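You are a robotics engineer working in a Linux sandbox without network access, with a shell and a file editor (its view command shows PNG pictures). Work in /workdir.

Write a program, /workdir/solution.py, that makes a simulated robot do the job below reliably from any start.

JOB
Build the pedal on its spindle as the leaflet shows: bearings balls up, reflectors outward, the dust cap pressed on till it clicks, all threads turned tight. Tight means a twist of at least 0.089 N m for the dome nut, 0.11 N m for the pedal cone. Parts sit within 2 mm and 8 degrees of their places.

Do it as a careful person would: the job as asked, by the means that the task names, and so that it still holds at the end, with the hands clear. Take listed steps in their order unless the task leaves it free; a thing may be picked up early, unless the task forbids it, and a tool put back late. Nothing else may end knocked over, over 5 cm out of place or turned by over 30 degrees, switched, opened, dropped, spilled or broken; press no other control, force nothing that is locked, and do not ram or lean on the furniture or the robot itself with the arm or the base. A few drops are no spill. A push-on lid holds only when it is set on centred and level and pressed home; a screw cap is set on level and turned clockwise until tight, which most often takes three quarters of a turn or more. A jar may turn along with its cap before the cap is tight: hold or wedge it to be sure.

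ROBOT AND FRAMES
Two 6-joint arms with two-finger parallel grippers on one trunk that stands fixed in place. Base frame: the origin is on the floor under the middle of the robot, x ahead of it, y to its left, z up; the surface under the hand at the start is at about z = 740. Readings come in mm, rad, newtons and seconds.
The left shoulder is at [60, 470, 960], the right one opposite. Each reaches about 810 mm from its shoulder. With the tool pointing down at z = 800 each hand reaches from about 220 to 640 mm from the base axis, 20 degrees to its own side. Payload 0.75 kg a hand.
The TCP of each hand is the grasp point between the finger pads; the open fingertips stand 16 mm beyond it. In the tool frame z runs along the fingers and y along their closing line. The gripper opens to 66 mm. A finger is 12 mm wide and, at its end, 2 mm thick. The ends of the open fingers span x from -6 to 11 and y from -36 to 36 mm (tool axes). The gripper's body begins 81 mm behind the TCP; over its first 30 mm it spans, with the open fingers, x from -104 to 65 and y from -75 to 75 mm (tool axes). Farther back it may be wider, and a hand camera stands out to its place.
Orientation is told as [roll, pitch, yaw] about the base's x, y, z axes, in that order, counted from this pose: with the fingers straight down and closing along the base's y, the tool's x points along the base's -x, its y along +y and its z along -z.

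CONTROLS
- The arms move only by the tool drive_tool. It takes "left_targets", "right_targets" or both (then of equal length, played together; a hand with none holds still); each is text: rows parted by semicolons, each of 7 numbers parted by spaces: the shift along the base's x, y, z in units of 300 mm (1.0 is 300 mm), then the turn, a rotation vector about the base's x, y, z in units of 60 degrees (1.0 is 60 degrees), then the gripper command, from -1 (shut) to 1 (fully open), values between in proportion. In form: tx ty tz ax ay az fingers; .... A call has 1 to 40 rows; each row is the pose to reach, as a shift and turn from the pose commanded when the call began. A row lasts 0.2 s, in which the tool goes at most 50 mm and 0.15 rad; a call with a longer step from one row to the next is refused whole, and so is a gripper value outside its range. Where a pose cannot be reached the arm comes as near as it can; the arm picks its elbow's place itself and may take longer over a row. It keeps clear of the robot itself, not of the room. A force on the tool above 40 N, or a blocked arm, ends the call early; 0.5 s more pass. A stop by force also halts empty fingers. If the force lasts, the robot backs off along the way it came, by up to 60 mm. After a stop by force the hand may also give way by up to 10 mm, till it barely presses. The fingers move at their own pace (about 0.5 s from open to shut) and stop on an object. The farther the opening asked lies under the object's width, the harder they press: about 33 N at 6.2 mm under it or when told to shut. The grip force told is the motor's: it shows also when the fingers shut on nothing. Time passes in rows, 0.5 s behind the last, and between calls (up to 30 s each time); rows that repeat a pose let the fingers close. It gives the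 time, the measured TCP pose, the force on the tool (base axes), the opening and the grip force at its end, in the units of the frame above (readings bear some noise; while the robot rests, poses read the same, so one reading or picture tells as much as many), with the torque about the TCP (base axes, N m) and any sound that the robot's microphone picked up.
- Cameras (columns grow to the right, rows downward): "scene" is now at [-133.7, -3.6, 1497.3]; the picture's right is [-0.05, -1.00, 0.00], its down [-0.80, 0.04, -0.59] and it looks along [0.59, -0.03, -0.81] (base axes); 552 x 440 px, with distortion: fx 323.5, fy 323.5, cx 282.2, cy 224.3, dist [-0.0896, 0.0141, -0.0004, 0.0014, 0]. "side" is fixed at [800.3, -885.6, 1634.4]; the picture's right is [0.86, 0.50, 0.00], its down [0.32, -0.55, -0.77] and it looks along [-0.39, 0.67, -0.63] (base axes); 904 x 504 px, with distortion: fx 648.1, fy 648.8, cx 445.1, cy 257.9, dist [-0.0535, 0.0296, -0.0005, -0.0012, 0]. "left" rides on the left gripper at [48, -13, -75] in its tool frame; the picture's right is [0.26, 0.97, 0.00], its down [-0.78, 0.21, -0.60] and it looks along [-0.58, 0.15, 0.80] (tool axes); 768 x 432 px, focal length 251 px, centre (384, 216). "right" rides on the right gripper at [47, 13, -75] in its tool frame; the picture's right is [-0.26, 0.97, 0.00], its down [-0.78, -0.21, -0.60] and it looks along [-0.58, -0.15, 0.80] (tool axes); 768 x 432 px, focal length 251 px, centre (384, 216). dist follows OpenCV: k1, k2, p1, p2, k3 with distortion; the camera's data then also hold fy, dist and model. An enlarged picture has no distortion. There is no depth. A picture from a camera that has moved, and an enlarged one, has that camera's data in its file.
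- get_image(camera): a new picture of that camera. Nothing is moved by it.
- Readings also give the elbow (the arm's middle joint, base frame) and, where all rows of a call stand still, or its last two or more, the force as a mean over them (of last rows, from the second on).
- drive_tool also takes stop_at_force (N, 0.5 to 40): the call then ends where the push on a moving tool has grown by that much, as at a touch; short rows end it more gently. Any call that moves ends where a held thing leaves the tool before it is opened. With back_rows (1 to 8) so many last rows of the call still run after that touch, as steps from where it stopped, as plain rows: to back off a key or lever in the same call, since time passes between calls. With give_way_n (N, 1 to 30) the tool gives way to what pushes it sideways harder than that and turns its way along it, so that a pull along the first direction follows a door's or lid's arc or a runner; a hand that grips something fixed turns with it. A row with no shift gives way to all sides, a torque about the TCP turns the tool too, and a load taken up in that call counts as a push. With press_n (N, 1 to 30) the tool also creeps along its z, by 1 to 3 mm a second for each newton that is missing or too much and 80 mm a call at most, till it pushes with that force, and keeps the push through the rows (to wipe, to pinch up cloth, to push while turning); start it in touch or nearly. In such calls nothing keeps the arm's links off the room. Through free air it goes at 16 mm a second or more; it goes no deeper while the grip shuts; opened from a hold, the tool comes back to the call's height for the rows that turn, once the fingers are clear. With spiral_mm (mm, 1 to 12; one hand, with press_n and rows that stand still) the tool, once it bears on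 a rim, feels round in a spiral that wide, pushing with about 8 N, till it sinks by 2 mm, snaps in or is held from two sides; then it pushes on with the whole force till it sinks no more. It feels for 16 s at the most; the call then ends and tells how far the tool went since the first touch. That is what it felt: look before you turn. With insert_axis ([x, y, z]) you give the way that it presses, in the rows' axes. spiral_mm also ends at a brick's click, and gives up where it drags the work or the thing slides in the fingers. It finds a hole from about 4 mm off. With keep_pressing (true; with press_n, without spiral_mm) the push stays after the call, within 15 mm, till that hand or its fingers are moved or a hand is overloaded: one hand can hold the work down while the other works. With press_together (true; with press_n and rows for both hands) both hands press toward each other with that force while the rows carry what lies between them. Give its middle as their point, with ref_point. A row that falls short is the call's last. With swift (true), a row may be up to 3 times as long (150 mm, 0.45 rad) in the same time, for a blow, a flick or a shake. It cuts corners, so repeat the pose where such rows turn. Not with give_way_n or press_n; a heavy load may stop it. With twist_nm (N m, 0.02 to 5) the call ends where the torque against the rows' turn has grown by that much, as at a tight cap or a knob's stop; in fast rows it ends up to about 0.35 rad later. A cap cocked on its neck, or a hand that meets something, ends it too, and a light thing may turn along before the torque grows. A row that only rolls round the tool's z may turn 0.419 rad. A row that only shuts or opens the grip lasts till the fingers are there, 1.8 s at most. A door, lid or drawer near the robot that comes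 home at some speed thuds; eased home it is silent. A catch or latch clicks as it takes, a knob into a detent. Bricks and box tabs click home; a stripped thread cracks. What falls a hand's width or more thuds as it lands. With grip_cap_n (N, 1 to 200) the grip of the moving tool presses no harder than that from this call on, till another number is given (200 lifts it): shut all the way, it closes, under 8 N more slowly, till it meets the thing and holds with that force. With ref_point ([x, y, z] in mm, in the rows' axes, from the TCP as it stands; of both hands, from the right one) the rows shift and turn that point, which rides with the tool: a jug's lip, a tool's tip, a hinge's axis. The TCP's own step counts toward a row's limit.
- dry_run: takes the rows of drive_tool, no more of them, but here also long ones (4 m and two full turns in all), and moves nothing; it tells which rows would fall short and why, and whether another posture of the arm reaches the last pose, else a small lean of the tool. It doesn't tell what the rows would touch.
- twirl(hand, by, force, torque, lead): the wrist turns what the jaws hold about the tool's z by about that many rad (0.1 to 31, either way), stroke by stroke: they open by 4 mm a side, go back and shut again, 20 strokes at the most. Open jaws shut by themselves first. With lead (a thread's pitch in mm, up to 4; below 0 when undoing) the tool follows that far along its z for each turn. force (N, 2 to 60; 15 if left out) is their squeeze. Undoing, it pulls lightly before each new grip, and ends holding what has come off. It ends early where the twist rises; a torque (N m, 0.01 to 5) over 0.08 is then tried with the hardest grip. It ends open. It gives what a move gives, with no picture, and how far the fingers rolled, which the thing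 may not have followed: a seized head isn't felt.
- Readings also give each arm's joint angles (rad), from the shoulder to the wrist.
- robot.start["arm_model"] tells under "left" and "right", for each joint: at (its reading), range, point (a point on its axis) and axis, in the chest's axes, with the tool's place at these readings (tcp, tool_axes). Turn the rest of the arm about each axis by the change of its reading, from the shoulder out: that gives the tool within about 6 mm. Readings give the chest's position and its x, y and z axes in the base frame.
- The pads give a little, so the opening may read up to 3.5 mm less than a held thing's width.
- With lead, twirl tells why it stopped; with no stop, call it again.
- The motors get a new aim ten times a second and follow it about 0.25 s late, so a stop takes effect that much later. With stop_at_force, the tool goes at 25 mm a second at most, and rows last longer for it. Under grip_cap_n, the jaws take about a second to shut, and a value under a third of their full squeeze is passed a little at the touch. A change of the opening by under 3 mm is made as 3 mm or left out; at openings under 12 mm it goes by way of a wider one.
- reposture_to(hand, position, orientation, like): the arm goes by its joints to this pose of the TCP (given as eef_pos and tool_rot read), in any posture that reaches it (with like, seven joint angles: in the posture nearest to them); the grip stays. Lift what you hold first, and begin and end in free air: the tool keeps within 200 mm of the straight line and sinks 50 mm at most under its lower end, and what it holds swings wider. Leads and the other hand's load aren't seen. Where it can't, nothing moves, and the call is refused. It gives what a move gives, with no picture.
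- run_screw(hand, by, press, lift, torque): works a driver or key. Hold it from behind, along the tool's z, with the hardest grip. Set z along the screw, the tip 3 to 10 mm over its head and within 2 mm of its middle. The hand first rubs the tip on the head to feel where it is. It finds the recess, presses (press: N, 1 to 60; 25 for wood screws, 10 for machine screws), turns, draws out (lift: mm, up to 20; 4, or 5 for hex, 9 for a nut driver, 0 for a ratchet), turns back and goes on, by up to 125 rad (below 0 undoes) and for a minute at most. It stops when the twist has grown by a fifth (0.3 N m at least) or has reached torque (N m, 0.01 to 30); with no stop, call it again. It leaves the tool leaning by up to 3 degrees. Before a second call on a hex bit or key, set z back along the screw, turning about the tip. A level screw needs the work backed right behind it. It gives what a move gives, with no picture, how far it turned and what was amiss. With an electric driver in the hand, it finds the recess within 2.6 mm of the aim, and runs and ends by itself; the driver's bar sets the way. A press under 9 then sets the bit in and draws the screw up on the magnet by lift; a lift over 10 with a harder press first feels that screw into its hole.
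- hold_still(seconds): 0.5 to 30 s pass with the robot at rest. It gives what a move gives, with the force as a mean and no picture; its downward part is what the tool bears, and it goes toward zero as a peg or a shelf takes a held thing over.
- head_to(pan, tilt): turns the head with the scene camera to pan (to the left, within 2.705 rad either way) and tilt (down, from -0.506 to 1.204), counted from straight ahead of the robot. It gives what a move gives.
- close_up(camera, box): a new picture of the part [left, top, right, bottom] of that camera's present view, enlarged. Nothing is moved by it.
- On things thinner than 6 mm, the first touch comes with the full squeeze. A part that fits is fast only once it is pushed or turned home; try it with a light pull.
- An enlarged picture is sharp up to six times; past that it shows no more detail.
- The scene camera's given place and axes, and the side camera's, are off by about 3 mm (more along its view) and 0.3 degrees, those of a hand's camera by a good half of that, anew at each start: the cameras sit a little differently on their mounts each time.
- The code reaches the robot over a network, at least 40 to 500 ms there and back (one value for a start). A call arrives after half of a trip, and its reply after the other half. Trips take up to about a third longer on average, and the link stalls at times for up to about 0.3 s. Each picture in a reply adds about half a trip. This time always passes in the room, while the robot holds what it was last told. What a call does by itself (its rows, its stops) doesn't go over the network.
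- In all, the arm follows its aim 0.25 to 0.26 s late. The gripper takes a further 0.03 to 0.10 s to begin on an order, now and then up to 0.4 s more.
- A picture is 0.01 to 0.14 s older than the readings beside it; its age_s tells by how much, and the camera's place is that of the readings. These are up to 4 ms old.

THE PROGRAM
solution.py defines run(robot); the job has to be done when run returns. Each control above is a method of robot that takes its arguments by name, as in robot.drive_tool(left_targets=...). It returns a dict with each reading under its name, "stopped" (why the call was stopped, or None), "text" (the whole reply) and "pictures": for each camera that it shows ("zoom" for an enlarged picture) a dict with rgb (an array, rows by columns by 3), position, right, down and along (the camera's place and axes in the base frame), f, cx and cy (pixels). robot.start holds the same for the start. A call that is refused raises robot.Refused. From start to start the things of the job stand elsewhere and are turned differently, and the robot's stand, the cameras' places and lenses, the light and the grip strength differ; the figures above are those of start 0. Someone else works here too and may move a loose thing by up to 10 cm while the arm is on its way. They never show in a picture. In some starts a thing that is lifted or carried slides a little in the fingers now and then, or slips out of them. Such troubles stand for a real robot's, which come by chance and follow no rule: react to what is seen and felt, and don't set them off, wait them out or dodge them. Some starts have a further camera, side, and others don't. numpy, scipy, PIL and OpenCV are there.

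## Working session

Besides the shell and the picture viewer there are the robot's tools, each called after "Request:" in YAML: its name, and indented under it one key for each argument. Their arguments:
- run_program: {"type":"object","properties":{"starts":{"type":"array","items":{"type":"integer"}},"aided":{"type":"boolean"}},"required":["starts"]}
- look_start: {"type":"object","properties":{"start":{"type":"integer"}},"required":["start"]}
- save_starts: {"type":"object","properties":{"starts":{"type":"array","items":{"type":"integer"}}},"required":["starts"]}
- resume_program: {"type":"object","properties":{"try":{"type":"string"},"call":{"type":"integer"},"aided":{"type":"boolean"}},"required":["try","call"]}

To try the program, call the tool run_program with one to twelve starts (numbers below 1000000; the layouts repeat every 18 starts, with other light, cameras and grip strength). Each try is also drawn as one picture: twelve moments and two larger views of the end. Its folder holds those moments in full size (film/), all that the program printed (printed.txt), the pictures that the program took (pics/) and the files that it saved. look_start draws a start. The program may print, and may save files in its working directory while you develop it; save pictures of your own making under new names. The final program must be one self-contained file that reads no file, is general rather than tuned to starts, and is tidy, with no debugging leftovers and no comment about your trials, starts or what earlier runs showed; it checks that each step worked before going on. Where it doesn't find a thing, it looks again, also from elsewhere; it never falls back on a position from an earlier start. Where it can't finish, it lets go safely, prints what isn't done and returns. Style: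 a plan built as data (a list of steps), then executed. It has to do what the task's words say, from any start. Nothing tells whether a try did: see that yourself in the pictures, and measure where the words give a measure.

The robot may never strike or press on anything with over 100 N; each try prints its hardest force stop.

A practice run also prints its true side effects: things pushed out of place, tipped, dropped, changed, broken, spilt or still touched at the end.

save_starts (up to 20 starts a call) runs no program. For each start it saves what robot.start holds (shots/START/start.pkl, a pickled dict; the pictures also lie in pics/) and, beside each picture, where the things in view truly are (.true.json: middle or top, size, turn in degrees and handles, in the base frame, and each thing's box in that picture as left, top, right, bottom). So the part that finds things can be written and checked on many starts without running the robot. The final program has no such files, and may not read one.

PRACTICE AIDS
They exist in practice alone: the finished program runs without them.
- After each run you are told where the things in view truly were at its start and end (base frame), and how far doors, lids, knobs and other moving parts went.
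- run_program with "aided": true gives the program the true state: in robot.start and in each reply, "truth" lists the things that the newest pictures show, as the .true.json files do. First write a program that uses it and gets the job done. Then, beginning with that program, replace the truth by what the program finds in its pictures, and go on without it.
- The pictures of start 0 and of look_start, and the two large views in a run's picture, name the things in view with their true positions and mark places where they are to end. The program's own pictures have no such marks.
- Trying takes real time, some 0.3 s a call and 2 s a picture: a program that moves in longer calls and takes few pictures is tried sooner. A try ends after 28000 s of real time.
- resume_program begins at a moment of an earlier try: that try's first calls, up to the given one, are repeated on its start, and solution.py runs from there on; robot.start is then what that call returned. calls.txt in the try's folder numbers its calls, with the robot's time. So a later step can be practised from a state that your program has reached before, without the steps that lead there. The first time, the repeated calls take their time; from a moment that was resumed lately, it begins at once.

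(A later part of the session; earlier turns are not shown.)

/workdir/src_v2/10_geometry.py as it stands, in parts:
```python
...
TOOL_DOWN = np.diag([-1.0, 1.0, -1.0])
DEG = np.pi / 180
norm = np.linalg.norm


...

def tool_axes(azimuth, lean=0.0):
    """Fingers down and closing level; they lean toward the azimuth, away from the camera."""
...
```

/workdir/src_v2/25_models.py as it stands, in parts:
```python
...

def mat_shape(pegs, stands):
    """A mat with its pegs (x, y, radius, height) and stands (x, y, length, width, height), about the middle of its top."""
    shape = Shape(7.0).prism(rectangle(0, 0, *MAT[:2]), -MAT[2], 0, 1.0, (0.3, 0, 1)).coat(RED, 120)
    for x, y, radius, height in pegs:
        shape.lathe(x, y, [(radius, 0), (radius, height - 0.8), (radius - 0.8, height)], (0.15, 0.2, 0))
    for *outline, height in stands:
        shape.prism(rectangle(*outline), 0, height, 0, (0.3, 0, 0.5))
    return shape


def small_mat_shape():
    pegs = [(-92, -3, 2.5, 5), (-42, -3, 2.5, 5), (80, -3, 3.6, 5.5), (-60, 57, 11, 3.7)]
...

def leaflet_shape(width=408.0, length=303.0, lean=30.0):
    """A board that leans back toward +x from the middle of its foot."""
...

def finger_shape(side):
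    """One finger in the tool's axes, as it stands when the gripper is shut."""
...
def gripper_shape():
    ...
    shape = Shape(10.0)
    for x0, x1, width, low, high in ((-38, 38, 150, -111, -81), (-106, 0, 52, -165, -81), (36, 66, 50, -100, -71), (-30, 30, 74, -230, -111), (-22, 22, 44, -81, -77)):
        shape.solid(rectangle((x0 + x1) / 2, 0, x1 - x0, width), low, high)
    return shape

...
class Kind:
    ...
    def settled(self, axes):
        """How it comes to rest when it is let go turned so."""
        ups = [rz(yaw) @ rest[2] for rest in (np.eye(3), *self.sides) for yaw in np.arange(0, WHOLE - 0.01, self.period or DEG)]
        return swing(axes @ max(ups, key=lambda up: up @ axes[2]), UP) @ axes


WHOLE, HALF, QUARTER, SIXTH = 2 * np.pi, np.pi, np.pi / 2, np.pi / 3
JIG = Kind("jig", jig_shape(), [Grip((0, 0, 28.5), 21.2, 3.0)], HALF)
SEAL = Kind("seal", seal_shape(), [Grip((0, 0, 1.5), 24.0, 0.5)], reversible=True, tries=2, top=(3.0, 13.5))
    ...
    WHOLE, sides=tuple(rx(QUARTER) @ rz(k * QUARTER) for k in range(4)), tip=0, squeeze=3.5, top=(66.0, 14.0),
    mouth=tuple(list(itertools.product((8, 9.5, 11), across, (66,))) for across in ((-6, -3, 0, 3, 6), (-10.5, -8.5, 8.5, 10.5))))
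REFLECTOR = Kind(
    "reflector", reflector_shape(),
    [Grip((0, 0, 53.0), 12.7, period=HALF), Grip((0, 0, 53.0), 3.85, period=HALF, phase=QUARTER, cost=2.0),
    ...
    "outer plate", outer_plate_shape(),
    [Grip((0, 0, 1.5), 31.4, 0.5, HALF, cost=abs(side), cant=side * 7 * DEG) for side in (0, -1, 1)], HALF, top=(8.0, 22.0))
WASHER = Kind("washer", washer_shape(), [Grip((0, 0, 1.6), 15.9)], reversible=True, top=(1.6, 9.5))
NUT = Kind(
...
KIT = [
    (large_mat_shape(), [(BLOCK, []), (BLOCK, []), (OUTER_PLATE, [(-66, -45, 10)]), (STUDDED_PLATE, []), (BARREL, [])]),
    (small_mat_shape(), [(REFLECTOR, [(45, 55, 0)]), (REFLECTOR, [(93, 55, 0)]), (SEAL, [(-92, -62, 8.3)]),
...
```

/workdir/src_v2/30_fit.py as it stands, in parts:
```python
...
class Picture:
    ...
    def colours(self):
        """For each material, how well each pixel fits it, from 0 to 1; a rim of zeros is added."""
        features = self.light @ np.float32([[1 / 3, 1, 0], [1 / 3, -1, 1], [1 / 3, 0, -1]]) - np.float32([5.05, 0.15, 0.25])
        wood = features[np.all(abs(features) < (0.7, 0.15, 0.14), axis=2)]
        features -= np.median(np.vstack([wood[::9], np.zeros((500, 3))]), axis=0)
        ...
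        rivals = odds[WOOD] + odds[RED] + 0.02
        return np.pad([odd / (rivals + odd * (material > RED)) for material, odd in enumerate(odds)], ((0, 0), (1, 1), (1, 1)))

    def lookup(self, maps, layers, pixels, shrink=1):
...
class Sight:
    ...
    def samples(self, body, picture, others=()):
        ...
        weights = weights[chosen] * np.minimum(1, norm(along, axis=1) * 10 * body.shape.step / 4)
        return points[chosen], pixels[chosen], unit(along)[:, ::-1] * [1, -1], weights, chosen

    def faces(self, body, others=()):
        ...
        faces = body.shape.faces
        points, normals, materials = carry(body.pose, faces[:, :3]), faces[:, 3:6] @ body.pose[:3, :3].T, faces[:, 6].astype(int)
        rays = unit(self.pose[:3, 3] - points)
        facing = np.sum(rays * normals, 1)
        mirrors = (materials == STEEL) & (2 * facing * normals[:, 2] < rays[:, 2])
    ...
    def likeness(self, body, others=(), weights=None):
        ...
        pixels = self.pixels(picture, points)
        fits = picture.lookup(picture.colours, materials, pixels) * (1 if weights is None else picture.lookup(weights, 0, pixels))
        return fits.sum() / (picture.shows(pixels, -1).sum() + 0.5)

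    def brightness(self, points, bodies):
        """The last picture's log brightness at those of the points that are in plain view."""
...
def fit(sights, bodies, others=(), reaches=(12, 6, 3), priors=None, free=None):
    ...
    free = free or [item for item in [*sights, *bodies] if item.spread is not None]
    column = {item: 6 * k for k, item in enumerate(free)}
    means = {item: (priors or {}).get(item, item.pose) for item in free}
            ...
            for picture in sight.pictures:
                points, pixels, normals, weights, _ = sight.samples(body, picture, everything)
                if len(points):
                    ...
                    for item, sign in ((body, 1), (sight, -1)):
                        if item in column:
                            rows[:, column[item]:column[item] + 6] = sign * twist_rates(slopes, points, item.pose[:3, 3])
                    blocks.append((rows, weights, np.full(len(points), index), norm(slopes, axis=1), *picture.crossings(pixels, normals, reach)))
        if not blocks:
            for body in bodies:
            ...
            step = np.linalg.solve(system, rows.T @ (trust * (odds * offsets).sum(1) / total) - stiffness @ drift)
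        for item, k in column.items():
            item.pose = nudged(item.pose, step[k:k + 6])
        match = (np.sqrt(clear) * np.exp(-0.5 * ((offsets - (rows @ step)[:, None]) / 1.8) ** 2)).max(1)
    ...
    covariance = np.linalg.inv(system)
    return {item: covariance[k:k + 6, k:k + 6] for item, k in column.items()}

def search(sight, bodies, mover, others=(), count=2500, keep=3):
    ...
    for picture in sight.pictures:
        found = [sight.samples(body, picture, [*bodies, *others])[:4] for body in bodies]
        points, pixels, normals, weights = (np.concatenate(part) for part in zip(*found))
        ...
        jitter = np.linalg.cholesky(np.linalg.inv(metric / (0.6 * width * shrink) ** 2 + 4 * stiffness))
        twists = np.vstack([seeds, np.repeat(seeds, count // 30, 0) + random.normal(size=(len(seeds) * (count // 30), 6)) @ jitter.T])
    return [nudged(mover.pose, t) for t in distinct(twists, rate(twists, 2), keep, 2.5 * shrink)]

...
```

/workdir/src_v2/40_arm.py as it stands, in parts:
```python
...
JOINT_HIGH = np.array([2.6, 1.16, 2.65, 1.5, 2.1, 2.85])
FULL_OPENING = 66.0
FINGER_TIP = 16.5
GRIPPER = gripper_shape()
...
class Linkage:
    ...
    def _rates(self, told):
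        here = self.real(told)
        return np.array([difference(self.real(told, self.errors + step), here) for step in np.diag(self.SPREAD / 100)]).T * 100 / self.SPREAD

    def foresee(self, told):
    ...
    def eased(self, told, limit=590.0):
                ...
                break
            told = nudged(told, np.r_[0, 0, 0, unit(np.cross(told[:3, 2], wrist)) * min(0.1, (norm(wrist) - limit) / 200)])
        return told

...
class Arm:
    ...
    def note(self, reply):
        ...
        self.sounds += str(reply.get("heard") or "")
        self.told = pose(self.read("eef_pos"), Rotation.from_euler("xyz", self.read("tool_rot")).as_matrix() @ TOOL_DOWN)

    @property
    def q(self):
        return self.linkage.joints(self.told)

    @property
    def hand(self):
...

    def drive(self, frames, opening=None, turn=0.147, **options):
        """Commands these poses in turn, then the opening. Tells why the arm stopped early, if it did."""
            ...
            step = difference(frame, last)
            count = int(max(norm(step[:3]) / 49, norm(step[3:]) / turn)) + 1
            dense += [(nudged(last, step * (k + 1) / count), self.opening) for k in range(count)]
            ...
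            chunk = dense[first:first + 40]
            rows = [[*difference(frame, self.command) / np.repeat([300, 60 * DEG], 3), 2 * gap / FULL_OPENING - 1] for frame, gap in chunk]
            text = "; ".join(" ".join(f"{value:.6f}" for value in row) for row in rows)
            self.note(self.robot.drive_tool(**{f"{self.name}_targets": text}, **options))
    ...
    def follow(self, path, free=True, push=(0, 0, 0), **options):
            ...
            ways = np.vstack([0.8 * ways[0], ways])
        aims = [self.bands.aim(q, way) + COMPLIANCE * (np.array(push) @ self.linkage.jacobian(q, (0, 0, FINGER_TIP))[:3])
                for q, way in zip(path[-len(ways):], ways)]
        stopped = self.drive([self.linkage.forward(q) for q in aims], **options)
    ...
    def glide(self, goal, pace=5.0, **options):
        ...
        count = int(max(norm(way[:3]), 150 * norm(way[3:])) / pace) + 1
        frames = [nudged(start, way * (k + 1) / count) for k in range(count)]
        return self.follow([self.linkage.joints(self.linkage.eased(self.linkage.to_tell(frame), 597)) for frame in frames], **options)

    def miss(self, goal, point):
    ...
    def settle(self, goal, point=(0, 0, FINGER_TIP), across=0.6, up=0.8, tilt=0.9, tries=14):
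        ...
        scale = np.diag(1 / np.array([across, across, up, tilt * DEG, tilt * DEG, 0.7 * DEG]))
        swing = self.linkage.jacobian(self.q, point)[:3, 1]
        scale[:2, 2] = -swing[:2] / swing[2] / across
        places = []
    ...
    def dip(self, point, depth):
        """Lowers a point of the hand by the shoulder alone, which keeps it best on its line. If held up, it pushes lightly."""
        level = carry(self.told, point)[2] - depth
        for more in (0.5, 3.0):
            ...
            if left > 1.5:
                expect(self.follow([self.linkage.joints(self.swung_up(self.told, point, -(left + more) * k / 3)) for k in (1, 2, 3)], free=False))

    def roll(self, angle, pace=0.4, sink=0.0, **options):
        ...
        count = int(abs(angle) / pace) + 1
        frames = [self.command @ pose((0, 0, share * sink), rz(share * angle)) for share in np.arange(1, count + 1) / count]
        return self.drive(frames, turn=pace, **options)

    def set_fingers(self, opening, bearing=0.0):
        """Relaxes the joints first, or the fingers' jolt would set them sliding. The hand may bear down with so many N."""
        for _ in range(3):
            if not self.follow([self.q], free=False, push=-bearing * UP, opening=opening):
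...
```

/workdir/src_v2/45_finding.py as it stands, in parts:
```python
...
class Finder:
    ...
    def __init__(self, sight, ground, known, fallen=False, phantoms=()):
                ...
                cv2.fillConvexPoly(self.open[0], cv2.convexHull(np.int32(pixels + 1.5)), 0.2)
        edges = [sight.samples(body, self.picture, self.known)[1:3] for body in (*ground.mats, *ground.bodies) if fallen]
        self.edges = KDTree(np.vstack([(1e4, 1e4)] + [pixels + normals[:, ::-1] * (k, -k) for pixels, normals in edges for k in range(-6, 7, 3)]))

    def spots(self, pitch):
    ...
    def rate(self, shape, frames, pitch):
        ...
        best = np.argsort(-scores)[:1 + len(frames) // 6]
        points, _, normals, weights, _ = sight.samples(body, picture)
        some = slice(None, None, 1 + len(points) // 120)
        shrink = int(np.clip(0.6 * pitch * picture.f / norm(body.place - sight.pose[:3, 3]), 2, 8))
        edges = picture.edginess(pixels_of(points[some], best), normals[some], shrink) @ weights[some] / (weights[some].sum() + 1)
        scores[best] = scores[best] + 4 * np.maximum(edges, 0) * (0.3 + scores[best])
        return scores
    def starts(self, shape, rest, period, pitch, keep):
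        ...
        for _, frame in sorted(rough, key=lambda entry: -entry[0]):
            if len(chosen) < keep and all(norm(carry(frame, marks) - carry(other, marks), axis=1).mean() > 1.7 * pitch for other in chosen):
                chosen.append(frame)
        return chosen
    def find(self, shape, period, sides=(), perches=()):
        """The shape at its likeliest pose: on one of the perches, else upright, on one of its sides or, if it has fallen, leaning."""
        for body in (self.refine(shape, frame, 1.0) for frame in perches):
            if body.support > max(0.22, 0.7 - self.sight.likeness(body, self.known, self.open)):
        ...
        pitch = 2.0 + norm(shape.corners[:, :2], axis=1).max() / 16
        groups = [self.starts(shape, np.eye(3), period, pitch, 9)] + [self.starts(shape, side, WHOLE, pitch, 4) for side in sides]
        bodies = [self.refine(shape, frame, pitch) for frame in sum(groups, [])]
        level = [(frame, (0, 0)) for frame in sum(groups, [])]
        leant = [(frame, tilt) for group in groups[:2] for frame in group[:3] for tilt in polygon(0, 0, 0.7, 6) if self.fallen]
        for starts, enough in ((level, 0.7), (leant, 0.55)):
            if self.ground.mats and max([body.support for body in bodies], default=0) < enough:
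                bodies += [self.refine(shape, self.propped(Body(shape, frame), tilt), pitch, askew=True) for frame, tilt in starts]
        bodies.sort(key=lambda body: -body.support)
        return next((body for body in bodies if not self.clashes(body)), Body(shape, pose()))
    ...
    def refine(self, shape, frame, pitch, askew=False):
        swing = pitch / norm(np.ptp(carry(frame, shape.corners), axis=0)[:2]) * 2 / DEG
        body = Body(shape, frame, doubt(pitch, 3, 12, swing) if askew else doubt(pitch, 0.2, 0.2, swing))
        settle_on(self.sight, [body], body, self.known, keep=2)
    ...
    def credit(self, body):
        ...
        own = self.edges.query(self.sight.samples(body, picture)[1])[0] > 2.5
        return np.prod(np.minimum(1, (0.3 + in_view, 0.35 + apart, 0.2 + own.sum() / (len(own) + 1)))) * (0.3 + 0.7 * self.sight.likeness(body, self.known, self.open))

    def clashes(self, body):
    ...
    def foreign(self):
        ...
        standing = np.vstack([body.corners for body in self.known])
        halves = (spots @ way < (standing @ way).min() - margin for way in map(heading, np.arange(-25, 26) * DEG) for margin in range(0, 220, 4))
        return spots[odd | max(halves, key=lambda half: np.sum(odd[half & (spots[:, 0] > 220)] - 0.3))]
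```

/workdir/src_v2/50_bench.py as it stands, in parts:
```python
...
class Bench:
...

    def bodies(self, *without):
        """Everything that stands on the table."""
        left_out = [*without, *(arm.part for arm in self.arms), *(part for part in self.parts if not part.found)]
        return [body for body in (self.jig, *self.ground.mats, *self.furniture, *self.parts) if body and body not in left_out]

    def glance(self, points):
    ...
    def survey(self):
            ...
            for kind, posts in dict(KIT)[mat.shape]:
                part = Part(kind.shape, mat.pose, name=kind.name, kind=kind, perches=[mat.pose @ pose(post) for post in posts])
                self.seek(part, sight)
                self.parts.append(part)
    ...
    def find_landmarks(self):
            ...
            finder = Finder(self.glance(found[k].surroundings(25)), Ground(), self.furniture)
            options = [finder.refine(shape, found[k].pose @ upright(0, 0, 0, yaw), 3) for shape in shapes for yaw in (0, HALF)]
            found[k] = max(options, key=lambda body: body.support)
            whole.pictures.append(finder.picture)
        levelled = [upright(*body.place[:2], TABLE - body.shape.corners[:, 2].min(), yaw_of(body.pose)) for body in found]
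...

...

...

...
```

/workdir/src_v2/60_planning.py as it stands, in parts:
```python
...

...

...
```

```bash
cd /workdir && cat > _e.py <<'EOF'
from ed import *
f='src/25_models.py'
between(f,'def mat_shape(pegs, stands):','def small_mat_shape','''def mat_shape(pegs, stands):
    """A mat, about the middle of its top, with pegs (x, y, radius, height) and stands (x, y, length, width, height)."""
    shape = Shape(7.0).prism(rectangle(0, 0, *MAT[:2]), -MAT[2], 0, 1.0, (0.3, 0, 1)).coat(RED, 120)
    for x, y, radius, height in pegs:
        shape.lathe(x, y, [(radius, 0), (radius, height - 0.8), (radius - 0.8, height)], (0.15, 0.2, 0))
    for *outline, height in stands:
        shape.prism(rectangle(*outline), 0, height, 0, (0.3, 0, 0.5))
    return shape


''')
between(f,'def leaflet_shape','def finger_shape','''def leaflet_shape(width=408.0, length=303.0, lean=30 * DEG):
    """A board that leans back toward +x from the middle of its foot."""
    corners = np.array([(0, y, z + length / 2) for y, z in rectangle(0, 0, width, length)]) @ ry(lean).T
    shape, front = Shape(10.0).hull(np.vstack([corners, corners * (1, 1.07, 1) + (4, 0, 0)])), ry(lean) @ (-1, 0, 0)
    for a, b in zip(corners, np.roll(corners, 1, 0)):
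        shape.line(a, b, front, front)
    return shape.coat(PALE, 200)


def jig_shape(length=130.0, width=96.0, height=21.8):
    """A labelled base with two lipped cradles, and the spindle with its collar, shoulder and threaded tip."""
    shape = Shape(4.0).prism(rectangle(0, 0, length, width), 0, height, 1.5, (0.2, 0.5, 1)).coat(GREEN, 100)
    shape.prism(rectangle(0, -39.0, 62.5, 11.3), height, height, 0, (0, 0, 1), solid=False)
    shape.patch([(x, -39.0, height) for x in (-28, -25, -22, 22, 25, 28)], UP, PALE)
    span, bed, lip = 40.2, 42.0, 3.6
    for x in (-STUD_OFFSET, STUD_OFFSET):
        shape.prism(rectangle(x, 0, 12.0, span), height, bed, 0.8, (0.3, 0.7, 1))
        for side in (-1, 1):
            shape.prism(rectangle(x, side * (span - lip) / 2, 12.0, lip), bed - 1, 46.7, 0.8, (0, 0.3, 0.7))
    collar, spindle = [(10.6, 30.2), (10.6, 33.7)], [(4.95, 33.7), (4.95, 115), (4, 116), (4, 128), (2.95, 129)]
    return shape.lathe(0, 0, collar, (0, 1.5)).lathe(0, 0, spindle, (0.5, 0, 0, 0.5, 1))


def seal_shape(radius=12.0, hole=5.3, height=3.0, bevel=0.4):
    profile = [(radius - bevel, 0), (radius, bevel), (radius, height - bevel), (radius - bevel, height)]
    shape = Shape(2.0).lathe(0, 0, profile, (0, 1, 1, 0.3))
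    return shape.circle(0, 0, height - bevel + 0.3, hole).ring_patch(0, 0, height, 9, BLUE)


def bearing_shape(radius=10.43, hole=5.2, cage=3.65):
    shape = Shape(2.0).lathe(0, 0, [(radius, 0), (radius, cage)], (0.7, 1)).circle(0, 0, cage, hole, weight=1.5)
    return shape.ring_patch(0, 0, cage / 2, radius, BRASS, 0).ring_patch(0, 0, cage, radius - 0.5, BRASS)


def washer_shape(radius=7.96, hole=3.39, height=1.6):
    shape = Shape(1.5).lathe(0, 0, [(radius, 0), (radius, height)], (0.1, 1))
    return shape.circle(0, 0, height, hole).ring_patch(0, 0, height, 5.7, PALE)


def nut_shape(corner=7.55, hexagon=7.95, dome=6.22, centre=7.7):
    shape = Shape(1.5).prism(polygon(0, 0, corner, 6, np.pi / 6), 0, hexagon, 0, (0.7, 0.5, 1))
    shape.ring_patch(0, 0, centre + 0.77 * dome, 0.64 * dome, BRASS, 50)
    shape.ring_patch(0, 0, hexagon / 2, 0.87 * corner, BRASS, 0, 6)
    for rise, girth in ((0.5, 0.87), (0.85, 0.55)):
        shape.drum(0, 0, hexagon, centre + rise * dome, girth * dome)
    return shape.ball(0, 0, centre, dome, hexagon)


def cone_shape(radius=10.7, face=10.25, hole=4.28, height=9.2, bevel=0.67):
    profile = [(face, 0), (radius, bevel), (radius, height - bevel), (face, height)]
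    shape = Shape(1.8).lathe(0, 0, profile, (0.6, 1, 1, 0.6))
    for z, slope in ((height, 90), (0, -90)):
        shape.circle(0, 0, z, hole, (slope, slope), 2).ring_patch(0, 0, z, 7.2, STEEL, slope)
    return shape.ring_patch(0, 0, height / 2, radius, STEEL, 0, 24)


def cap_shape(radius=14.74, face=12.76, side=17.0, height=19.0):
    shape = Shape(2.0).lathe(0, 0, [(radius, 0), (radius, side), (face, height)], (0.7, 1, 0.7))
    return shape.ring_patch(0, 0, height, 9, BLACK).ring_patch(0, 0, side / 2, radius, BLACK, 0)


def barrel_shape(radius=8.94, hole=5.4, height=66.0, bevel=0.45, mouth=0.8):
    shape = Shape(2.0).lathe(0, 0, [(radius, 0), (radius, height - bevel), (radius - bevel, height)], (0.7, 2, 0))
    shape.solids.pop()
    for z in (6, 24, 42, 60):
        shape.ring_patch(0, 0, z, radius, STEEL, 0)
    return shape.circle(0, 0, height - mouth, hole, weight=2).ring_patch(0, 0, height, 7.3, PALE)


def block_shape(back=-11.0, front=13.9, width=24.0, height=66.0, hole=3.34, slot=(7.07, 12.0, 14.1), mouth=9.6):
    """Its origin is under the hole, and its slot faces +x."""
    w, (floor, lip, s), m = width / 2, slot, mouth / 2
    half = [(back, -w), (front, -w), (front, -m), (lip, -m), (lip, -s / 2), (floor, -s / 2)]
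    shape = Shape(2.0).prism(rectangle((back + front) / 2, 0, front - back, width), 0, height, 0, (1.5, 0.3, 0))
    shape.coat(BLACK).solids.clear()
    shape.solid(rectangle((back + floor) / 2, 0, floor - back, width), 0, height)
    for side in (-1, 1):
        shape.solid(rectangle((back + front) / 2, side * (w + s / 2) / 2, front - back, w - s / 2), 0, height)
        shape.solid(rectangle((lip + front) / 2, side * (w + m) / 2, front - lip, w - m), 0, height)
    shape.prism(half + [(x, -y) for x, y in half[::-1]], height, height, 0, (0, 0, 1.3), solid=False)
    return shape.circle(0, 0, height, hole, weight=1.5)


def reflector_shape(thickness=3.85, width=12.7, height=60.0):
    shape = Shape(2.0).prism(rectangle(0, 0, thickness, width), 0, height, 0, (2.5, 0.4, 2)).coat(AMBER)
    for z, normal in ((0, -UP), (height, UP)):
        shape.patch([(0, y, z) for y in range(-4, 5, 2)], normal, GLOSS)
    return shape


def strip_shape(thickness, straight=31.9, radius=15.7, hole=5.26):
    """The round-ended strip of both end plates."""
    shape = Shape(2.5)
    for z, slopes, up, weight in ((0, (-90, 0), -UP, 0.3), (thickness, (0, 90), UP, 1)):
        for side in (-1, 1):
            shape.line((-straight, side * radius, z), (straight, side * radius, z), (0, side, 0), up, weight=weight)
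            shape.circle(side * straight, 0, z, radius, slopes, weight, (-90 * side, -90 * side + 180))
        shape.circle(0, 0, z, hole, (slopes[0] + slopes[1],) * 2, 1.5)
    ends = [[side * straight, 0] + radius * heading(angle - side * np.pi / 2)[:2]
            for side in (1, -1) for angle in np.linspace(0, np.pi, 7)]
    return shape.solid(ends, 0, thickness).coat(STEEL)


def studded_plate_shape(thickness=3.0, stud=2.95, face=2.0, height=80.6, tab=6.5):
    shape = strip_shape(thickness)
    for x in (-STUD_OFFSET, STUD_OFFSET):
        shape.lathe(x, 0, [(stud, thickness), (stud, height - 0.8), (face, height)], (0.3, 0.5, 0.7))
        for z in (20, 45, 70):
            shape.ring_patch(x, 0, z, stud, STEEL, 0, 8)
        for y in (-13.7, 13.7):
            shape.prism(rectangle(x, y, 14.0, 2.0), thickness, tab, 0, (0, 0, 0.3))
    return shape


def outer_plate_shape(thickness=3.0, eye=3.25, cup=12.6, bore=11.0, rim=6.7):
    shape = strip_shape(thickness)
    for x in (-STUD_OFFSET, STUD_OFFSET):
        shape.circle(x, 0, thickness, eye, weight=1.5)
    outside, inside = (polygon(0, 0, reach, 8) for reach in (cup + 0.5, bore + 0.8))
    for k in range(8):
        shape.solid([outside[k - 1], outside[k], inside[k], inside[k - 1]], thickness, 8.0)
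    shape.circle(0, 0, rim, cup, weight=0.4).circle(0, 0, rim, bore, weight=0.4)
    return shape.circle(0, 0, thickness, cup, (0, 0), 0.4)


''')
sub(f,'''    for x0, x1, width, low, high in ((-38, 38, 150, -111, -81), (-106, 0, 52, -165, -81), (36, 66, 50, -100, -71), (-30, 30, 74, -230, -111), (-22, 22, 44, -81, -77)):
''','''    for x0, x1, width, low, high in ((-38, 38, 150, -111, -81), (-106, 0, 52, -165, -81), (36, 66, 50, -100, -71),
                                     (-30, 30, 74, -230, -111), (-22, 22, 44, -81, -77)):
''')
sub(f,'''        ups = [rz(yaw) @ rest[2] for rest in (np.eye(3), *self.sides) for yaw in np.arange(0, WHOLE - 0.01, self.period or DEG)]
''','''        ups = [rz(yaw) @ rest[2] for rest in (np.eye(3), *self.sides) for yaw in all_round(self.period or DEG)]
''')
sub(f,'''WHOLE, HALF, QUARTER, SIXTH = 2 * np.pi, np.pi, np.pi / 2, np.pi / 3
''','')
sub(f,'''    mouth=tuple(list(itertools.product((8, 9.5, 11), across, (66,))) for across in ((-6, -3, 0, 3, 6), (-10.5, -8.5, 8.5, 10.5))))
''','''    mouth=tuple(list(itertools.product((8, 9.5, 11), across, (66,)))
                for across in ((-6, -3, 0, 3, 6), (-10.5, -8.5, 8.5, 10.5))))
''')
sub(f,'''for side in (0, -1, 1)], HALF, top=(8.0, 22.0))''','''for side in (0, -1, 1)],
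    HALF, top=(8.0, 22.0))''')
sub(f,'''    (large_mat_shape(), [(BLOCK, []), (BLOCK, []), (OUTER_PLATE, [(-66, -45, 10)]), (STUDDED_PLATE, []), (BARREL, [])]),''','''    (large_mat_shape(), [(BLOCK, []), (BLOCK, []), (OUTER_PLATE, [(-66, -45, 10)]), (STUDDED_PLATE, []), (BARREL, [])]),''')

f='src/10_geometry.py'
sub(f,'''DEG = np.pi / 180
''','''DEG = np.pi / 180
WHOLE, HALF, QUARTER, SIXTH = 2 * np.pi, np.pi, np.pi / 2, np.pi / 3
''')
sub(f,'''def tool_axes(''','''def all_round(step):
    """Angles this far apart over one whole turn."""
    return np.arange(0, WHOLE - 0.01, step)


def tool_axes(''')

f='src/30_fit.py'
sub(f,'''        features = self.light @ np.float32([[1 / 3, 1, 0], [1 / 3, -1, 1], [1 / 3, 0, -1]]) - np.float32([5.05, 0.15, 0.25])
''','''        mixer = np.float32([[1 / 3, 1, 0], [1 / 3, -1, 1], [1 / 3, 0, -1]])
        features = self.light @ mixer - np.float32([5.05, 0.15, 0.25])
''')
sub(f,'''        return np.pad([odd / (rivals + odd * (material > RED)) for material, odd in enumerate(odds)], ((0, 0), (1, 1), (1, 1)))
''','''        shares = [odd / (rivals + odd * (material > RED)) for material, odd in enumerate(odds)]
        return np.pad(shares, ((0, 0), (1, 1), (1, 1)))
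''')
sub(f,'''        points, normals, materials = carry(body.pose, faces[:, :3]), faces[:, 3:6] @ body.pose[:3, :3].T, faces[:, 6].astype(int)
        rays = unit(self.pose[:3, 3] - points)
''','''        points, normals = carry(body.pose, faces[:, :3]), faces[:, 3:6] @ body.pose[:3, :3].T
        materials, rays = faces[:, 6].astype(int), unit(self.pose[:3, 3] - points)
''')
sub(f,'''        fits = picture.lookup(picture.colours, materials, pixels) * (1 if weights is None else picture.lookup(weights, 0, pixels))
''','''        fits = picture.lookup(picture.colours, materials, pixels)
        if weights is not None:
            fits = fits * picture.lookup(weights, 0, pixels)
''')
sub(f,'''                            rows[:, column[item]:column[item] + 6] = sign * twist_rates(slopes, points, item.pose[:3, 3])
                    blocks.append((rows, weights, np.full(len(points), index), norm(slopes, axis=1), *picture.crossings(pixels, normals, reach)))
''','''                            rows[:, columns[item]] = sign * twist_rates(slopes, points, item.pose[:3, 3])
                    crossings = picture.crossings(pixels, normals, reach)
                    blocks.append((rows, weights, np.full(len(points), index), norm(slopes, axis=1), *crossings))
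''')
sub(f,'''                        if item in column:''','''                        if item in columns:''')
sub(f,'''    column = {item: 6 * k for k, item in enumerate(free)}''','''    columns = {item: slice(6 * k, 6 * k + 6) for k, item in enumerate(free)}''')
sub(f,'''        for item, k in column.items():
            item.pose = nudged(item.pose, step[k:k + 6])''','''        for item, own in columns.items():
            item.pose = nudged(item.pose, step[own])''')
sub(f,'''    return {item: covariance[k:k + 6, k:k + 6] for item, k in column.items()}''','''    return {item: covariance[own, own] for item, own in columns.items()}''')
sub(f,'''        twists = np.vstack([seeds, np.repeat(seeds, count // 30, 0) + random.normal(size=(len(seeds) * (count // 30), 6)) @ jitter.T])
''','''        brood = np.repeat(seeds, count // 30, 0)
        twists = np.vstack([seeds, brood + random.normal(size=brood.shape) @ jitter.T])
''')

f='src/40_arm.py'
sub(f,'''        return np.array([difference(self.real(told, self.errors + step), here) for step in np.diag(self.SPREAD / 100)]).T * 100 / self.SPREAD
''','''        changes = [difference(self.real(told, self.errors + step), here) for step in np.diag(self.SPREAD / 100)]
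        return np.array(changes).T * 100 / self.SPREAD
''')
sub(f,'''            told = nudged(told, np.r_[0, 0, 0, unit(np.cross(told[:3, 2], wrist)) * min(0.1, (norm(wrist) - limit) / 200)])
''','''            lean = unit(np.cross(told[:3, 2], wrist)) * min(0.1, (norm(wrist) - limit) / 200)
            told = nudged(told, np.r_[0, 0, 0, lean])
''')
sub(f,'''        self.told = pose(self.read("eef_pos"), Rotation.from_euler("xyz", self.read("tool_rot")).as_matrix() @ TOOL_DOWN)
''','''        turned = Rotation.from_euler("xyz", self.read("tool_rot")).as_matrix()
        self.told = pose(self.read("eef_pos"), turned @ TOOL_DOWN)
''')
sub(f,'''            rows = [[*difference(frame, self.command) / np.repeat([300, 60 * DEG], 3), 2 * gap / FULL_OPENING - 1] for frame, gap in chunk]
''','''            rows = [[*difference(frame, self.command) / ROW_UNITS, 2 * gap / FULL_OPENING - 1] for frame, gap in chunk]
''')
sub(f,'''FULL_OPENING = 66.0
''','''ROW_UNITS = np.repeat([300, 60 * DEG], 3)
FULL_OPENING = 66.0
''')
sub(f,'''        aims = [self.bands.aim(q, way) + COMPLIANCE * (np.array(push) @ self.linkage.jacobian(q, (0, 0, FINGER_TIP))[:3])
''','''        aims = [self.bands.aim(q, way) + COMPLIANCE * np.dot(push, self.linkage.jacobian(q, (0, 0, FINGER_TIP))[:3])
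''')
sub(f,'''        frames = [nudged(start, way * (k + 1) / count) for k in range(count)]
        return self.follow([self.linkage.joints(self.linkage.eased(self.linkage.to_tell(frame), 597)) for frame in frames], **options)
''','''        frames = [self.linkage.to_tell(nudged(start, way * (k + 1) / count)) for k in range(count)]
        return self.follow([self.linkage.joints(self.linkage.eased(frame, 597)) for frame in frames], **options)
''')
sub(f,'''        """Lowers a point of the hand by the shoulder alone, which keeps it best on its line. If held up, it pushes lightly."""
''','''        """Lowers a point of the hand by the shoulder alone, to keep it on its line. If held up, it pushes lightly."""
''')
sub(f,'''                expect(self.follow([self.linkage.joints(self.swung_up(self.told, point, -(left + more) * k / 3)) for k in (1, 2, 3)], free=False))
''','''                frames = [self.swung_up(self.told, point, -(left + more) * k / 3) for k in (1, 2, 3)]
                expect(self.follow([self.linkage.joints(frame) for frame in frames], free=False))
''')
sub(f,'''        frames = [self.command @ pose((0, 0, share * sink), rz(share * angle)) for share in np.arange(1, count + 1) / count]
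        return self.drive(frames, turn=pace, **options)
''','''        shares = np.arange(1, count + 1) / count
        frames = [self.command @ pose((0, 0, share * sink), rz(share * angle)) for share in shares]
        return self.drive(frames, pace=pace, **options)
''')
sub(f,'opening=None, turn=0.147, **options','opening=None, pace=0.147, **options')
sub(f,'norm(step[3:]) / turn))','norm(step[3:]) / pace))')
sub(f,'''        """Relaxes the joints first, or the fingers' jolt would set them sliding. The hand may bear down with so many N."""
''','''        """Relaxes the joints first, or the fingers' jolt would set them sliding. It may bear down with so many N."""
''')

f='src/45_finding.py'
sub(f,'''        edges = [sight.samples(body, self.picture, self.known)[1:3] for body in (*ground.mats, *ground.bodies) if fallen]
        self.edges = KDTree(np.vstack([(1e4, 1e4)] + [pixels + normals[:, ::-1] * (k, -k) for pixels, normals in edges for k in range(-6, 7, 3)]))
''','''        edges = [(1e4, 1e4)]        # those of the ground, which do not speak for a fallen part
        for body in (*ground.mats, *ground.bodies) if fallen else ():
            _, pixels, normals, _ = sight.samples(body, self.picture, self.known)
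            edges += [pixels + normals[:, ::-1] * (k, -k) for k in range(-6, 7, 3)]
        self.edges = KDTree(np.vstack(edges))
''')
sub(f,'''        points, _, normals, weights, _ = sight.samples(body, picture)''','''        points, _, normals, weights = sight.samples(body, picture)''')
sub(f,'''        edges = picture.edginess(pixels_of(points[some], best), normals[some], shrink) @ weights[some] / (weights[some].sum() + 1)
''','''        strengths = picture.edginess(pixels_of(points[some], best), normals[some], shrink)
        edges = strengths @ weights[some] / (weights[some].sum() + 1)
''')
sub(f,'''            if len(chosen) < keep and all(norm(carry(frame, marks) - carry(other, marks), axis=1).mean() > 1.7 * pitch for other in chosen):
''','''            apart = (norm(carry(frame, marks) - carry(other, marks), axis=1).mean() > 1.7 * pitch for other in chosen)
            if len(chosen) < keep and all(apart):
''')
sub(f,'''        """The shape at its likeliest pose: on one of the perches, else upright, on one of its sides or, if it has fallen, leaning."""
''','''        """The shape at its likeliest pose: on a perch, else upright, on a side or, if it has fallen, leaning."""
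''')
sub(f,'''        groups = [self.starts(shape, np.eye(3), period, pitch, 9)] + [self.starts(shape, side, WHOLE, pitch, 4) for side in sides]
''','''        groups = [self.starts(shape, np.eye(3), period, pitch, 9)]
        groups += [self.starts(shape, side, WHOLE, pitch, 4) for side in sides]
''')
sub(f,'''        leant = [(frame, tilt) for group in groups[:2] for frame in group[:3] for tilt in polygon(0, 0, 0.7, 6) if self.fallen]
''','''        tilts = polygon(0, 0, 0.7, 6) if self.fallen else []
        leant = [(frame, tilt) for group in groups[:2] for frame in group[:3] for tilt in tilts]
''')
sub(f,'''                bodies += [self.refine(shape, self.propped(Body(shape, frame), tilt), pitch, askew=True) for frame, tilt in starts]
''','''                frames = [self.propped(Body(shape, frame), tilt) for frame, tilt in starts]
                bodies += [self.refine(shape, frame, pitch, askew=True) for frame in frames]
''')
sub(f,'''        swing = pitch / norm(np.ptp(carry(frame, shape.corners), axis=0)[:2]) * 2 / DEG
        body = Body(shape, frame, doubt(pitch, 3, 12, swing) if askew else doubt(pitch, 0.2, 0.2, swing))''','''        sway = pitch / norm(np.ptp(carry(frame, shape.corners), axis=0)[:2]) * 2 / DEG
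        body = Body(shape, frame, doubt(pitch, 3, 12, sway) if askew else doubt(pitch, 0.2, 0.2, sway))''')
sub(f,'''        return np.prod(np.minimum(1, (0.3 + in_view, 0.35 + apart, 0.2 + own.sum() / (len(own) + 1)))) * (0.3 + 0.7 * self.sight.likeness(body, self.known, self.open))
''','''        plainness = np.prod(np.minimum(1, (0.3 + in_view, 0.35 + apart, 0.2 + own.sum() / (len(own) + 1))))
        return plainness * (0.3 + 0.7 * self.sight.likeness(body, self.known, self.open))
''')
sub(f,'''        halves = (spots @ way < (standing @ way).min() - margin for way in map(heading, np.arange(-25, 26) * DEG) for margin in range(0, 220, 4))
''','''        halves = (spots @ way < (standing @ way).min() - margin
                  for way in map(heading, np.arange(-25, 26) * DEG) for margin in range(0, 220, 4))
''')
f='src/30_fit.py'
sub(f,'* [1, -1], weights, chosen','* [1, -1], weights')
sub(f,'points, pixels, normals, weights, _ = sight.samples','points, pixels, normals, weights = sight.samples')
sub(f,'[*bodies, *others])[:4] for body','[*bodies, *others]) for body')
f='src/40_arm.py'
sub(f,'''        swing = self.linkage.jacobian(self.q, point)[:3, 1]
        scale[:2, 2] = -swing[:2] / swing[2] / across''','''        arc = self.linkage.jacobian(self.q, point)[:3, 1]
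        scale[:2, 2] = -arc[:2] / arc[2] / across''')

f='src/50_bench.py'
sub(f,'''        return [body for body in (self.jig, *self.ground.mats, *self.furniture, *self.parts) if body and body not in left_out]
''','''        everything = (self.jig, *self.ground.mats, *self.furniture, *self.parts)
        return [body for body in everything if body and body not in left_out]
''')
sub(f,'''                part = Part(kind.shape, mat.pose, name=kind.name, kind=kind, perches=[mat.pose @ pose(post) for post in posts])
''','''                perches = [mat.pose @ pose(post) for post in posts]
                part = Part(kind.shape, mat.pose, name=kind.name, kind=kind, perches=perches)
''')
sub(f,'''            options = [finder.refine(shape, found[k].pose @ upright(0, 0, 0, yaw), 3) for shape in shapes for yaw in (0, HALF)]
''','''            ways_round = [found[k].pose @ upright(0, 0, 0, yaw) for yaw in (0, HALF)]
            options = [finder.refine(shape, frame, 3) for shape in shapes for frame in ways_round]
''')
sub(f,'''        levelled = [upright(*body.place[:2], TABLE - body.shape.corners[:, 2].min(), yaw_of(body.pose)) for body in found]
        found = [body.moved(frame, doubt(5, 0, 0, 2)) for body, frame in zip(found, levelled)]
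''','''        level = [upright(*body.place[:2], TABLE - body.shape.corners[:, 2].min(), yaw_of(body.pose)) for body in found]
        found = [body.moved(frame, doubt(5, 0, 0, 2)) for body, frame in zip(found, level)]
''')
sub(f,'''        """Looks for a part with the head camera: in this picture, else all over the table. Tells whether it is found."""
        areas = sorted(itertools.product((310, 560), (-400, -135, 135, 400), (TABLE,)), key=lambda middle: norm(middle - part.place))
        best = None
        for sight in itertools.chain([sight], (self.glance(middle + box(330, 350, 40)) for middle in areas)):
            body = self.match(part, sight)
''','''        """Tells whether the head camera finds the part: in this picture, else anywhere on the table."""
        areas = itertools.product((310, 560), (-400, -135, 135, 400), (TABLE,))
        areas, best = sorted(areas, key=lambda middle: norm(middle - part.place)), None
        for view in itertools.chain([sight], (self.glance(middle + box(330, 350, 40)) for middle in areas)):
            body = self.match(part, view)
''')
sub(f,'''        return Finder(self.glance(landmark.moved(frame).surroundings(25)), Ground(), screens).refine(landmark.shape, frame, 3)
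''','''        sight = self.glance(landmark.moved(frame).surroundings(25))
        return Finder(sight, Ground(), screens).refine(landmark.shape, frame, 3)
''')
sub(f,'''        for landmark in (self.jig, *self.ground.mats):
            riders = self.fitted if landmark is self.jig else [
                part for part in self.bodies(self.jig, *self.ground.mats, *self.furniture) if landmark.gap(part.place[None])[0] < 12]
''','''        parts = self.bodies(*self.landmarks, *self.furniture)
        for landmark in self.landmarks:
            near = [part for part in parts if landmark.gap(part.place[None])[0] < 12]
            riders = self.fitted if landmark is self.jig else near
''')
sub(f,'''                rough = Finder(self.glance(landmark.surroundings(130)), Ground(), self.furniture).find(landmark.shape, HALF)
''','''                wide = self.glance(landmark.surroundings(130))
                rough = Finder(wide, Ground(), self.furniture).find(landmark.shape, HALF)
''')
sub(f,'''        return min((part for part in self.fitted if part.kind is step.guide), key=lambda part: abs(part.seat[0, 3] - step.x), default=self.jig)
''','''        guides = [part for part in self.fitted if part.kind is step.guide]
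        return min(guides, key=lambda part: abs(part.seat[0, 3] - step.x), default=self.jig)
''')
sub(f,'min([self.jig, *self.ground.mats], key','min(self.landmarks, key')
sub(f,'for body in [self.jig, *self.ground.mats] if body','for body in self.landmarks if body')
sub(f,'everything = (self.jig, *self.ground.mats, *self.furniture, *self.parts)\n        return [body for body in everything if','return [body for body in (*self.landmarks, *self.furniture, *self.parts) if')
sub(f,'''    def bodies(self, *without):''','''    @property
    def landmarks(self):
        return [self.jig, *self.ground.mats]

    def bodies(self, *without):''')
sub(f,'''        starts = [part.pose @ middle @ upright(0, 0, 0, k * part.kind.period / turns) @ inverse(middle) for k in range(turns)]
        best = max((part.moved(start, spread) for start in starts), key=lambda body: settle_on(sight, [body], body, self.bodies(part)))
''','''        yaws = [k * part.kind.period / turns for k in range(turns)]
        starts = [part.moved(part.pose @ middle @ upright(0, 0, 0, yaw) @ inverse(middle), spread) for yaw in yaws]
        best = max(starts, key=lambda body: settle_on(sight, [body], body, self.bodies(part)))
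''')
sub(f,'''        best = self.refit(sight, part, part.spread + doubt(2.5, 0.7, 0.4, 3), 4 if afresh and part.kind.radius < 30 else 1)
''','''        turns = 4 if afresh and part.kind.radius < 30 else 1
        best = self.refit(sight, part, part.spread + doubt(2.5, 0.7, 0.4, 3), turns)
''')
sub(f,'''            best = max(best, self.match(part, sight), key=lambda body: body.support * (norm(body.place - part.place) < 120))
''','''            other = self.match(part, sight)
            best = max(best, other, key=lambda body: body.support * (norm(body.place - part.place) < 120))
''')
between(f,'''        if afresh and part.kind.mouth and unit''',None,'''        if afresh and part.kind.mouth:
            self.tell_ends(sight, part)

    def tell_ends(self, sight, part):
        """If the end that counts as the part's top faces the camera, sees by its opening whether it is the top."""
        if unit(carry(inverse(part.pose), sight.pose[:3, 3]) - part.kind.mouth[0][0])[2] > 0.5:
            inside, beside = (sight.brightness(carry(part.pose, points), self.bodies()) for points in part.kind.mouth)
            if min(len(inside), len(beside)) > 5:
                part.note_ends(np.mean(abs(inside - np.median(beside))) < 0.12)


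''')

f='src/60_planning.py'
sub(f,'''        for yaw in grip.phase + np.arange(0, WHOLE - 0.01, grip.period or 15 * DEG):''','''        fingers = fingers_at(grip.width + PLAY)
        for yaw in grip.phase + all_round(grip.period or 15 * DEG):''')
sub(f,'''> 1.5 for finger in fingers_at(grip.width + PLAY)):''','''> 1.5 for finger in fingers):''')
sub(f,'''        sight, fingers = Sight([lens], hand @ move.arm.mount), [body.moved(hand @ body.pose) for body in fingers_at(move.grip.width)]
        points, _, normals, weights, _ = sight''','''        sight = Sight([lens], hand @ move.arm.mount)
        fingers = [body.moved(hand @ body.pose) for body in fingers_at(move.grip.width)]
        points, _, normals, weights = sight''')
between(f,'''        period = 0 if self.kind.threaded else self.kind.period
''','''            tightness = self.risk_on_table''','''        threaded, moves = self.kind.threaded, []
        period = 0 if threaded else self.kind.period
        goals = [seat @ upright(0, 0, 0, yaw) for yaw in all_round(period or 30 * DEG)]
        for taking, goal in itertools.product(self.takings(frame), goals):
            if taking.grip.fits and abs(taking.pitch) < (0.01 if threaded else 1.3):
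                hand = goal @ taking.hold
                cost = taking.cost + 1.5 * self.effort(taking.arm, raised(hand, depth + 6))
                if threaded:        # leave room for a long first stroke
                    cost += 0.5 * (taking.arm.linkage.joints(hand)[5] + 1)
                moves.append(replace(taking, goal=goal, final=True, cost=cost))

        def risk(move):
            heights = min(depth, self.kind.drop), 8 + depth / 2, 8 + depth
            hands = [raised(move.goal @ move.hold, height) for height in heights]
''')
sub(f,'''        """For each spot from which the deed could be done: the poses in which the part could stand there, with their costs."""''','''        """For each spot from which the deed could be done: the part's possible poses there, with their costs."""''')
sub(f,'''                yield [(upright(*spot, yaw), sequel.cost + 2) for yaw, sequel in zip(CLOCK, itertools.cycle(sequels)) if sequel]
''','''                turned = zip(CLOCK, itertools.cycle(sequels))
                yield [(upright(*spot, yaw), sequel.cost + 2) for yaw, sequel in turned if sequel]
''')
sub(f,'''        return list(filter(None, (cheapest(group, lambda move: self.risk_on_table(move, frame)) for group in groups.values())))
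''','''        bests = [cheapest(group, lambda move: self.risk_on_table(move, frame)) for group in groups.values()]
        return [move for move in bests if move]
''')
sub(f,'''        """Straight on to the pedal, or over on its rim if it is inverted; unless another place serves better for that."""''','''        """Straight on to the pedal, or over on its rim if it is inverted; or first to a better place for that."""''')
sub(f,'''        top = np.r_[part.middle[:2], cloud[np.argsort(norm((cloud - part.middle)[:, :2], axis=1))[:len(cloud) // 3], 2].max()]
''','''        core = cloud[np.argsort(norm((cloud - part.middle)[:, :2], axis=1))[:len(cloud) // 3]]
        top = np.r_[part.middle[:2], core[:, 2].max()]
''')
sub(f,'''        move = cheapest(moves, lambda option: self.risk([raised(frame @ option.hold, 4) for frame in (part.pose, option.goal)], grip.width))
        if not move:
            raise Trouble(f"the {part.name} cannot be reached")
        return move
''','''
        def risk(move):
            return self.risk([raised(frame @ move.hold, 4) for frame in (part.pose, move.goal)], grip.width)

        return self.feasible(moves, risk)
''')
sub(f,'''        yaws = np.arange(0, WHOLE - 0.01, HALF if self.kind.period else 5 * DEG)''','''        yaws = all_round(HALF if self.kind.period else 5 * DEG)''')
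between(f,'''            turn = norm(difference(seat @ hold''','''    def towing''','''            hand = seat @ hold
            change = norm(difference(hand, arm.hand)[3:]) if arm is ready else 2
            cost = self.effort(arm, raised(hand, 20)) + 20 * abs(pitch) + change
            moves.append(Move(grip, hold, pitch, arm, seat, cost))

        def risk(move):
            down = seat @ move.hold
            return self.risk([raised(down, 7)], move.opening) + self.risk([raised(down, 2)], grip.width)

        return self.feasible(moves, risk)

    def feasible(self, moves, risk):
        move = cheapest(moves, risk)
        if not move:
            raise Trouble(f"the {self.part.name} cannot be reached")
        return move

''')
between(f,'''        left, right = (norm((studs''',None,'''        left, right = (norm((studs - arm.linkage.shoulder)[..., :2], axis=2).max(1) - UPRIGHT_REACH
                       for arm in self.bench.arms)
        shared = 4 * np.maximum(right, 0) + 1.2 * np.maximum(left, 0)
        handed_over = 4 * np.maximum(left, 0) + 0.7 * abs(right - 115) + 120
        margins = self.bench.foreign.query(carry(jig.pose, box(94, 70, 0)) + ways[:, None])[0].min(1)
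        costs = np.minimum(shared, handed_over) + 0.7 * np.maximum(38 - margins, 0) + 0.05 * norm(ways, axis=1)
        base = jig.cloud[jig.cloud[:, 2] < TABLE + 1][::2, :2]
        things = KDTree(np.vstack(self.room.clouds)[:, :2])
        at_first, takings = things.query(base)[0].min(), list(self.takings(jig.pose))

        def is_clear(way):
            return all(things.query(base + way[:2] * gone / norm(way))[0].min() > min(12, at_first - 1 + gone / 15)
                       for gone in np.arange(norm(way), 0, -12))

        def slid(move, way):
            goal = shifted(jig.pose, way)
            squareness = 3 * abs((goal @ move.hold)[:3, 1] @ way) / norm(way)
            return replace(move, goal=goal, cost=move.cost + self.effort(move.arm, goal @ move.hold) - squareness)

        def risk(move):
            return self.risk_on_table(move, jig.pose) + self.risk_on_table(move, move.goal)

        for k in itertools.takewhile(lambda k: ways[k].any(), np.argsort(costs + 30 * ways.any(1))):
            if margins[k] > 6 and is_clear(ways[k]):
                best = cheapest([slid(move, ways[k]) for move in takings], risk)
                if best:
                    return best
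        return None


''')

f='src/70_skills.py'
sub(f,'''        areas = [np.array([x, y, TABLE]) for x, y in (part.place[:2], *itertools.product((290, 440, 590), range(-480, 481, 160)))]
''','''        grid = itertools.product((290, 440, 590), range(-480, 481, 160))
        areas = [np.array([x, y, TABLE]) for x, y in (part.place[:2], *grid)]
''')
sub(f,'''        screens = fingers_at(arm.gap) + [body.moved(inverse(arm.hand) @ body.pose) for body in (self.bench.jig, *self.bench.fitted)]
''','''        pedal = [body.moved(inverse(arm.hand) @ body.pose) for body in (self.bench.jig, *self.bench.fitted)]
        screens = fingers_at(arm.gap) + pedal
''')
sub(f,'''        play = doubt_at(np.diag([1.0, 0.25, 1.0, tip * DEG, 3 * DEG, DEG]) ** 2, load.place - carry(load.pose, grip.point))
''','''        lever = load.place - carry(load.pose, grip.point)
        play = doubt_at(np.diag([1.0, 0.25, 1.0, tip * DEG, 3 * DEG, DEG]) ** 2, lever)
''')
sub(f,'''        self.delivery, self.move = None, Planner(self.bench, self.part).putting_away(replace(self.move, hold=inverse(self.arm.load.pose)))
''','''        as_held = replace(self.move, hold=inverse(self.arm.load.pose))
        self.delivery, self.move = None, Planner(self.bench, self.part).putting_away(as_held)
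''')
sub(f,'''(part.kind is BEARING)      # the empty cup has a bearing's outline''','''(part.kind is BEARING)    # an empty cup has a bearing's outline''')
sub(f,'''        arm = self.arm
        return bool(arm.load) and abs(arm.gap + 1 - self.move.grip.width) < 1.3 and norm((arm.told - self.taken_at)[:2, 3]) < 2.2
''','''        arm = self.arm
        drift = norm((arm.told - self.taken_at)[:2, 3])
        return bool(arm.load) and abs(arm.gap + 1 - self.move.grip.width) < 1.3 and drift < 2.2
''')
sub(f,'''            alike = (upright(*seen.place, yaw_of(seen.pose) + yaw) for yaw in np.arange(0, WHOLE, part.kind.period or DEG))''','''            alike = (upright(*seen.place, yaw_of(seen.pose) + yaw) for yaw in all_round(part.kind.period or DEG))''')
sub(f,'''        """Turns the held part as far as the wrist goes, slowly and firmly near its seat. Tells whether it met resistance."""''','''        """Turns the held part as far as the wrist goes, slowly and firmly near its seat. Tells whether it resisted."""''')
EOF
python3 _e.py && ./build.sh && awk 'length>120{print FILENAME":"FNR": "$0}' src/*.py; cd exp; python3 lint.py x; grep -n "samples(" harness.py trace.py; python3 -m pyflakes ../solution.py 2>&1 | head; grep -n -B3 "^# ---" ../solution.py | grep -v "^--" | head -60
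```

```text
2761 solution.py
UNUSED run
trace.py:24:        for u in sight.samples(b,p,[*bodies,*others])[1]: cv2.circle(im,tuple(int(v) for v in np.round(u*16)),14,(0,255,0),-1,cv2.LINE_AA,4)
python3.13: No module named pyflakes
15-from scipy.spatial import ConvexHull, KDTree
16-from scipy.spatial.transform import Rotation
17-
18:# ---------------------------------------------------------------- geometry
132-    return pose(frame[:3, 3], swing(frame[:3, axis], direction) @ frame[:3, :3])
133-
134-
135:# ---------------------------------------------------------------- shapes
365-        return self.pose[:3, 3]
366-
367-
368:# ---------------------------------------------------------------- the kit
680-            self.swap_ends()
681-
682-
683:# ---------------------------------------------------------------- fitting shapes to pictures
955-    return np.mean(supports)
956-
957-
958:# ---------------------------------------------------------------- the arms
1323-            self.mount = sight.pose
1324-
1325-
1326:# ---------------------------------------------------------------- finding things
1502-        return spots[odd | max(halves, key=lambda half: np.sum(odd[half & (spots[:, 0] > 220)] - 0.3))]
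1503-
1504-
1505:# ---------------------------------------------------------------- what is on the table
1706-                part.note_ends(np.mean(abs(inside - np.median(beside))) < 0.12)
1707-
1708-
1709:# ---------------------------------------------------------------- planning moves
2048-        return None
2049-
2050-
2051:# ---------------------------------------------------------------- handling things
2277-        self.bench.track_landmarks()
2278-
2279-
2280:# ---------------------------------------------------------------- fitting parts
2698-            raise Trouble(f"the {part.name} is not in its seat")
2699-
2700-
2701:# ---------------------------------------------------------------- the plan
```

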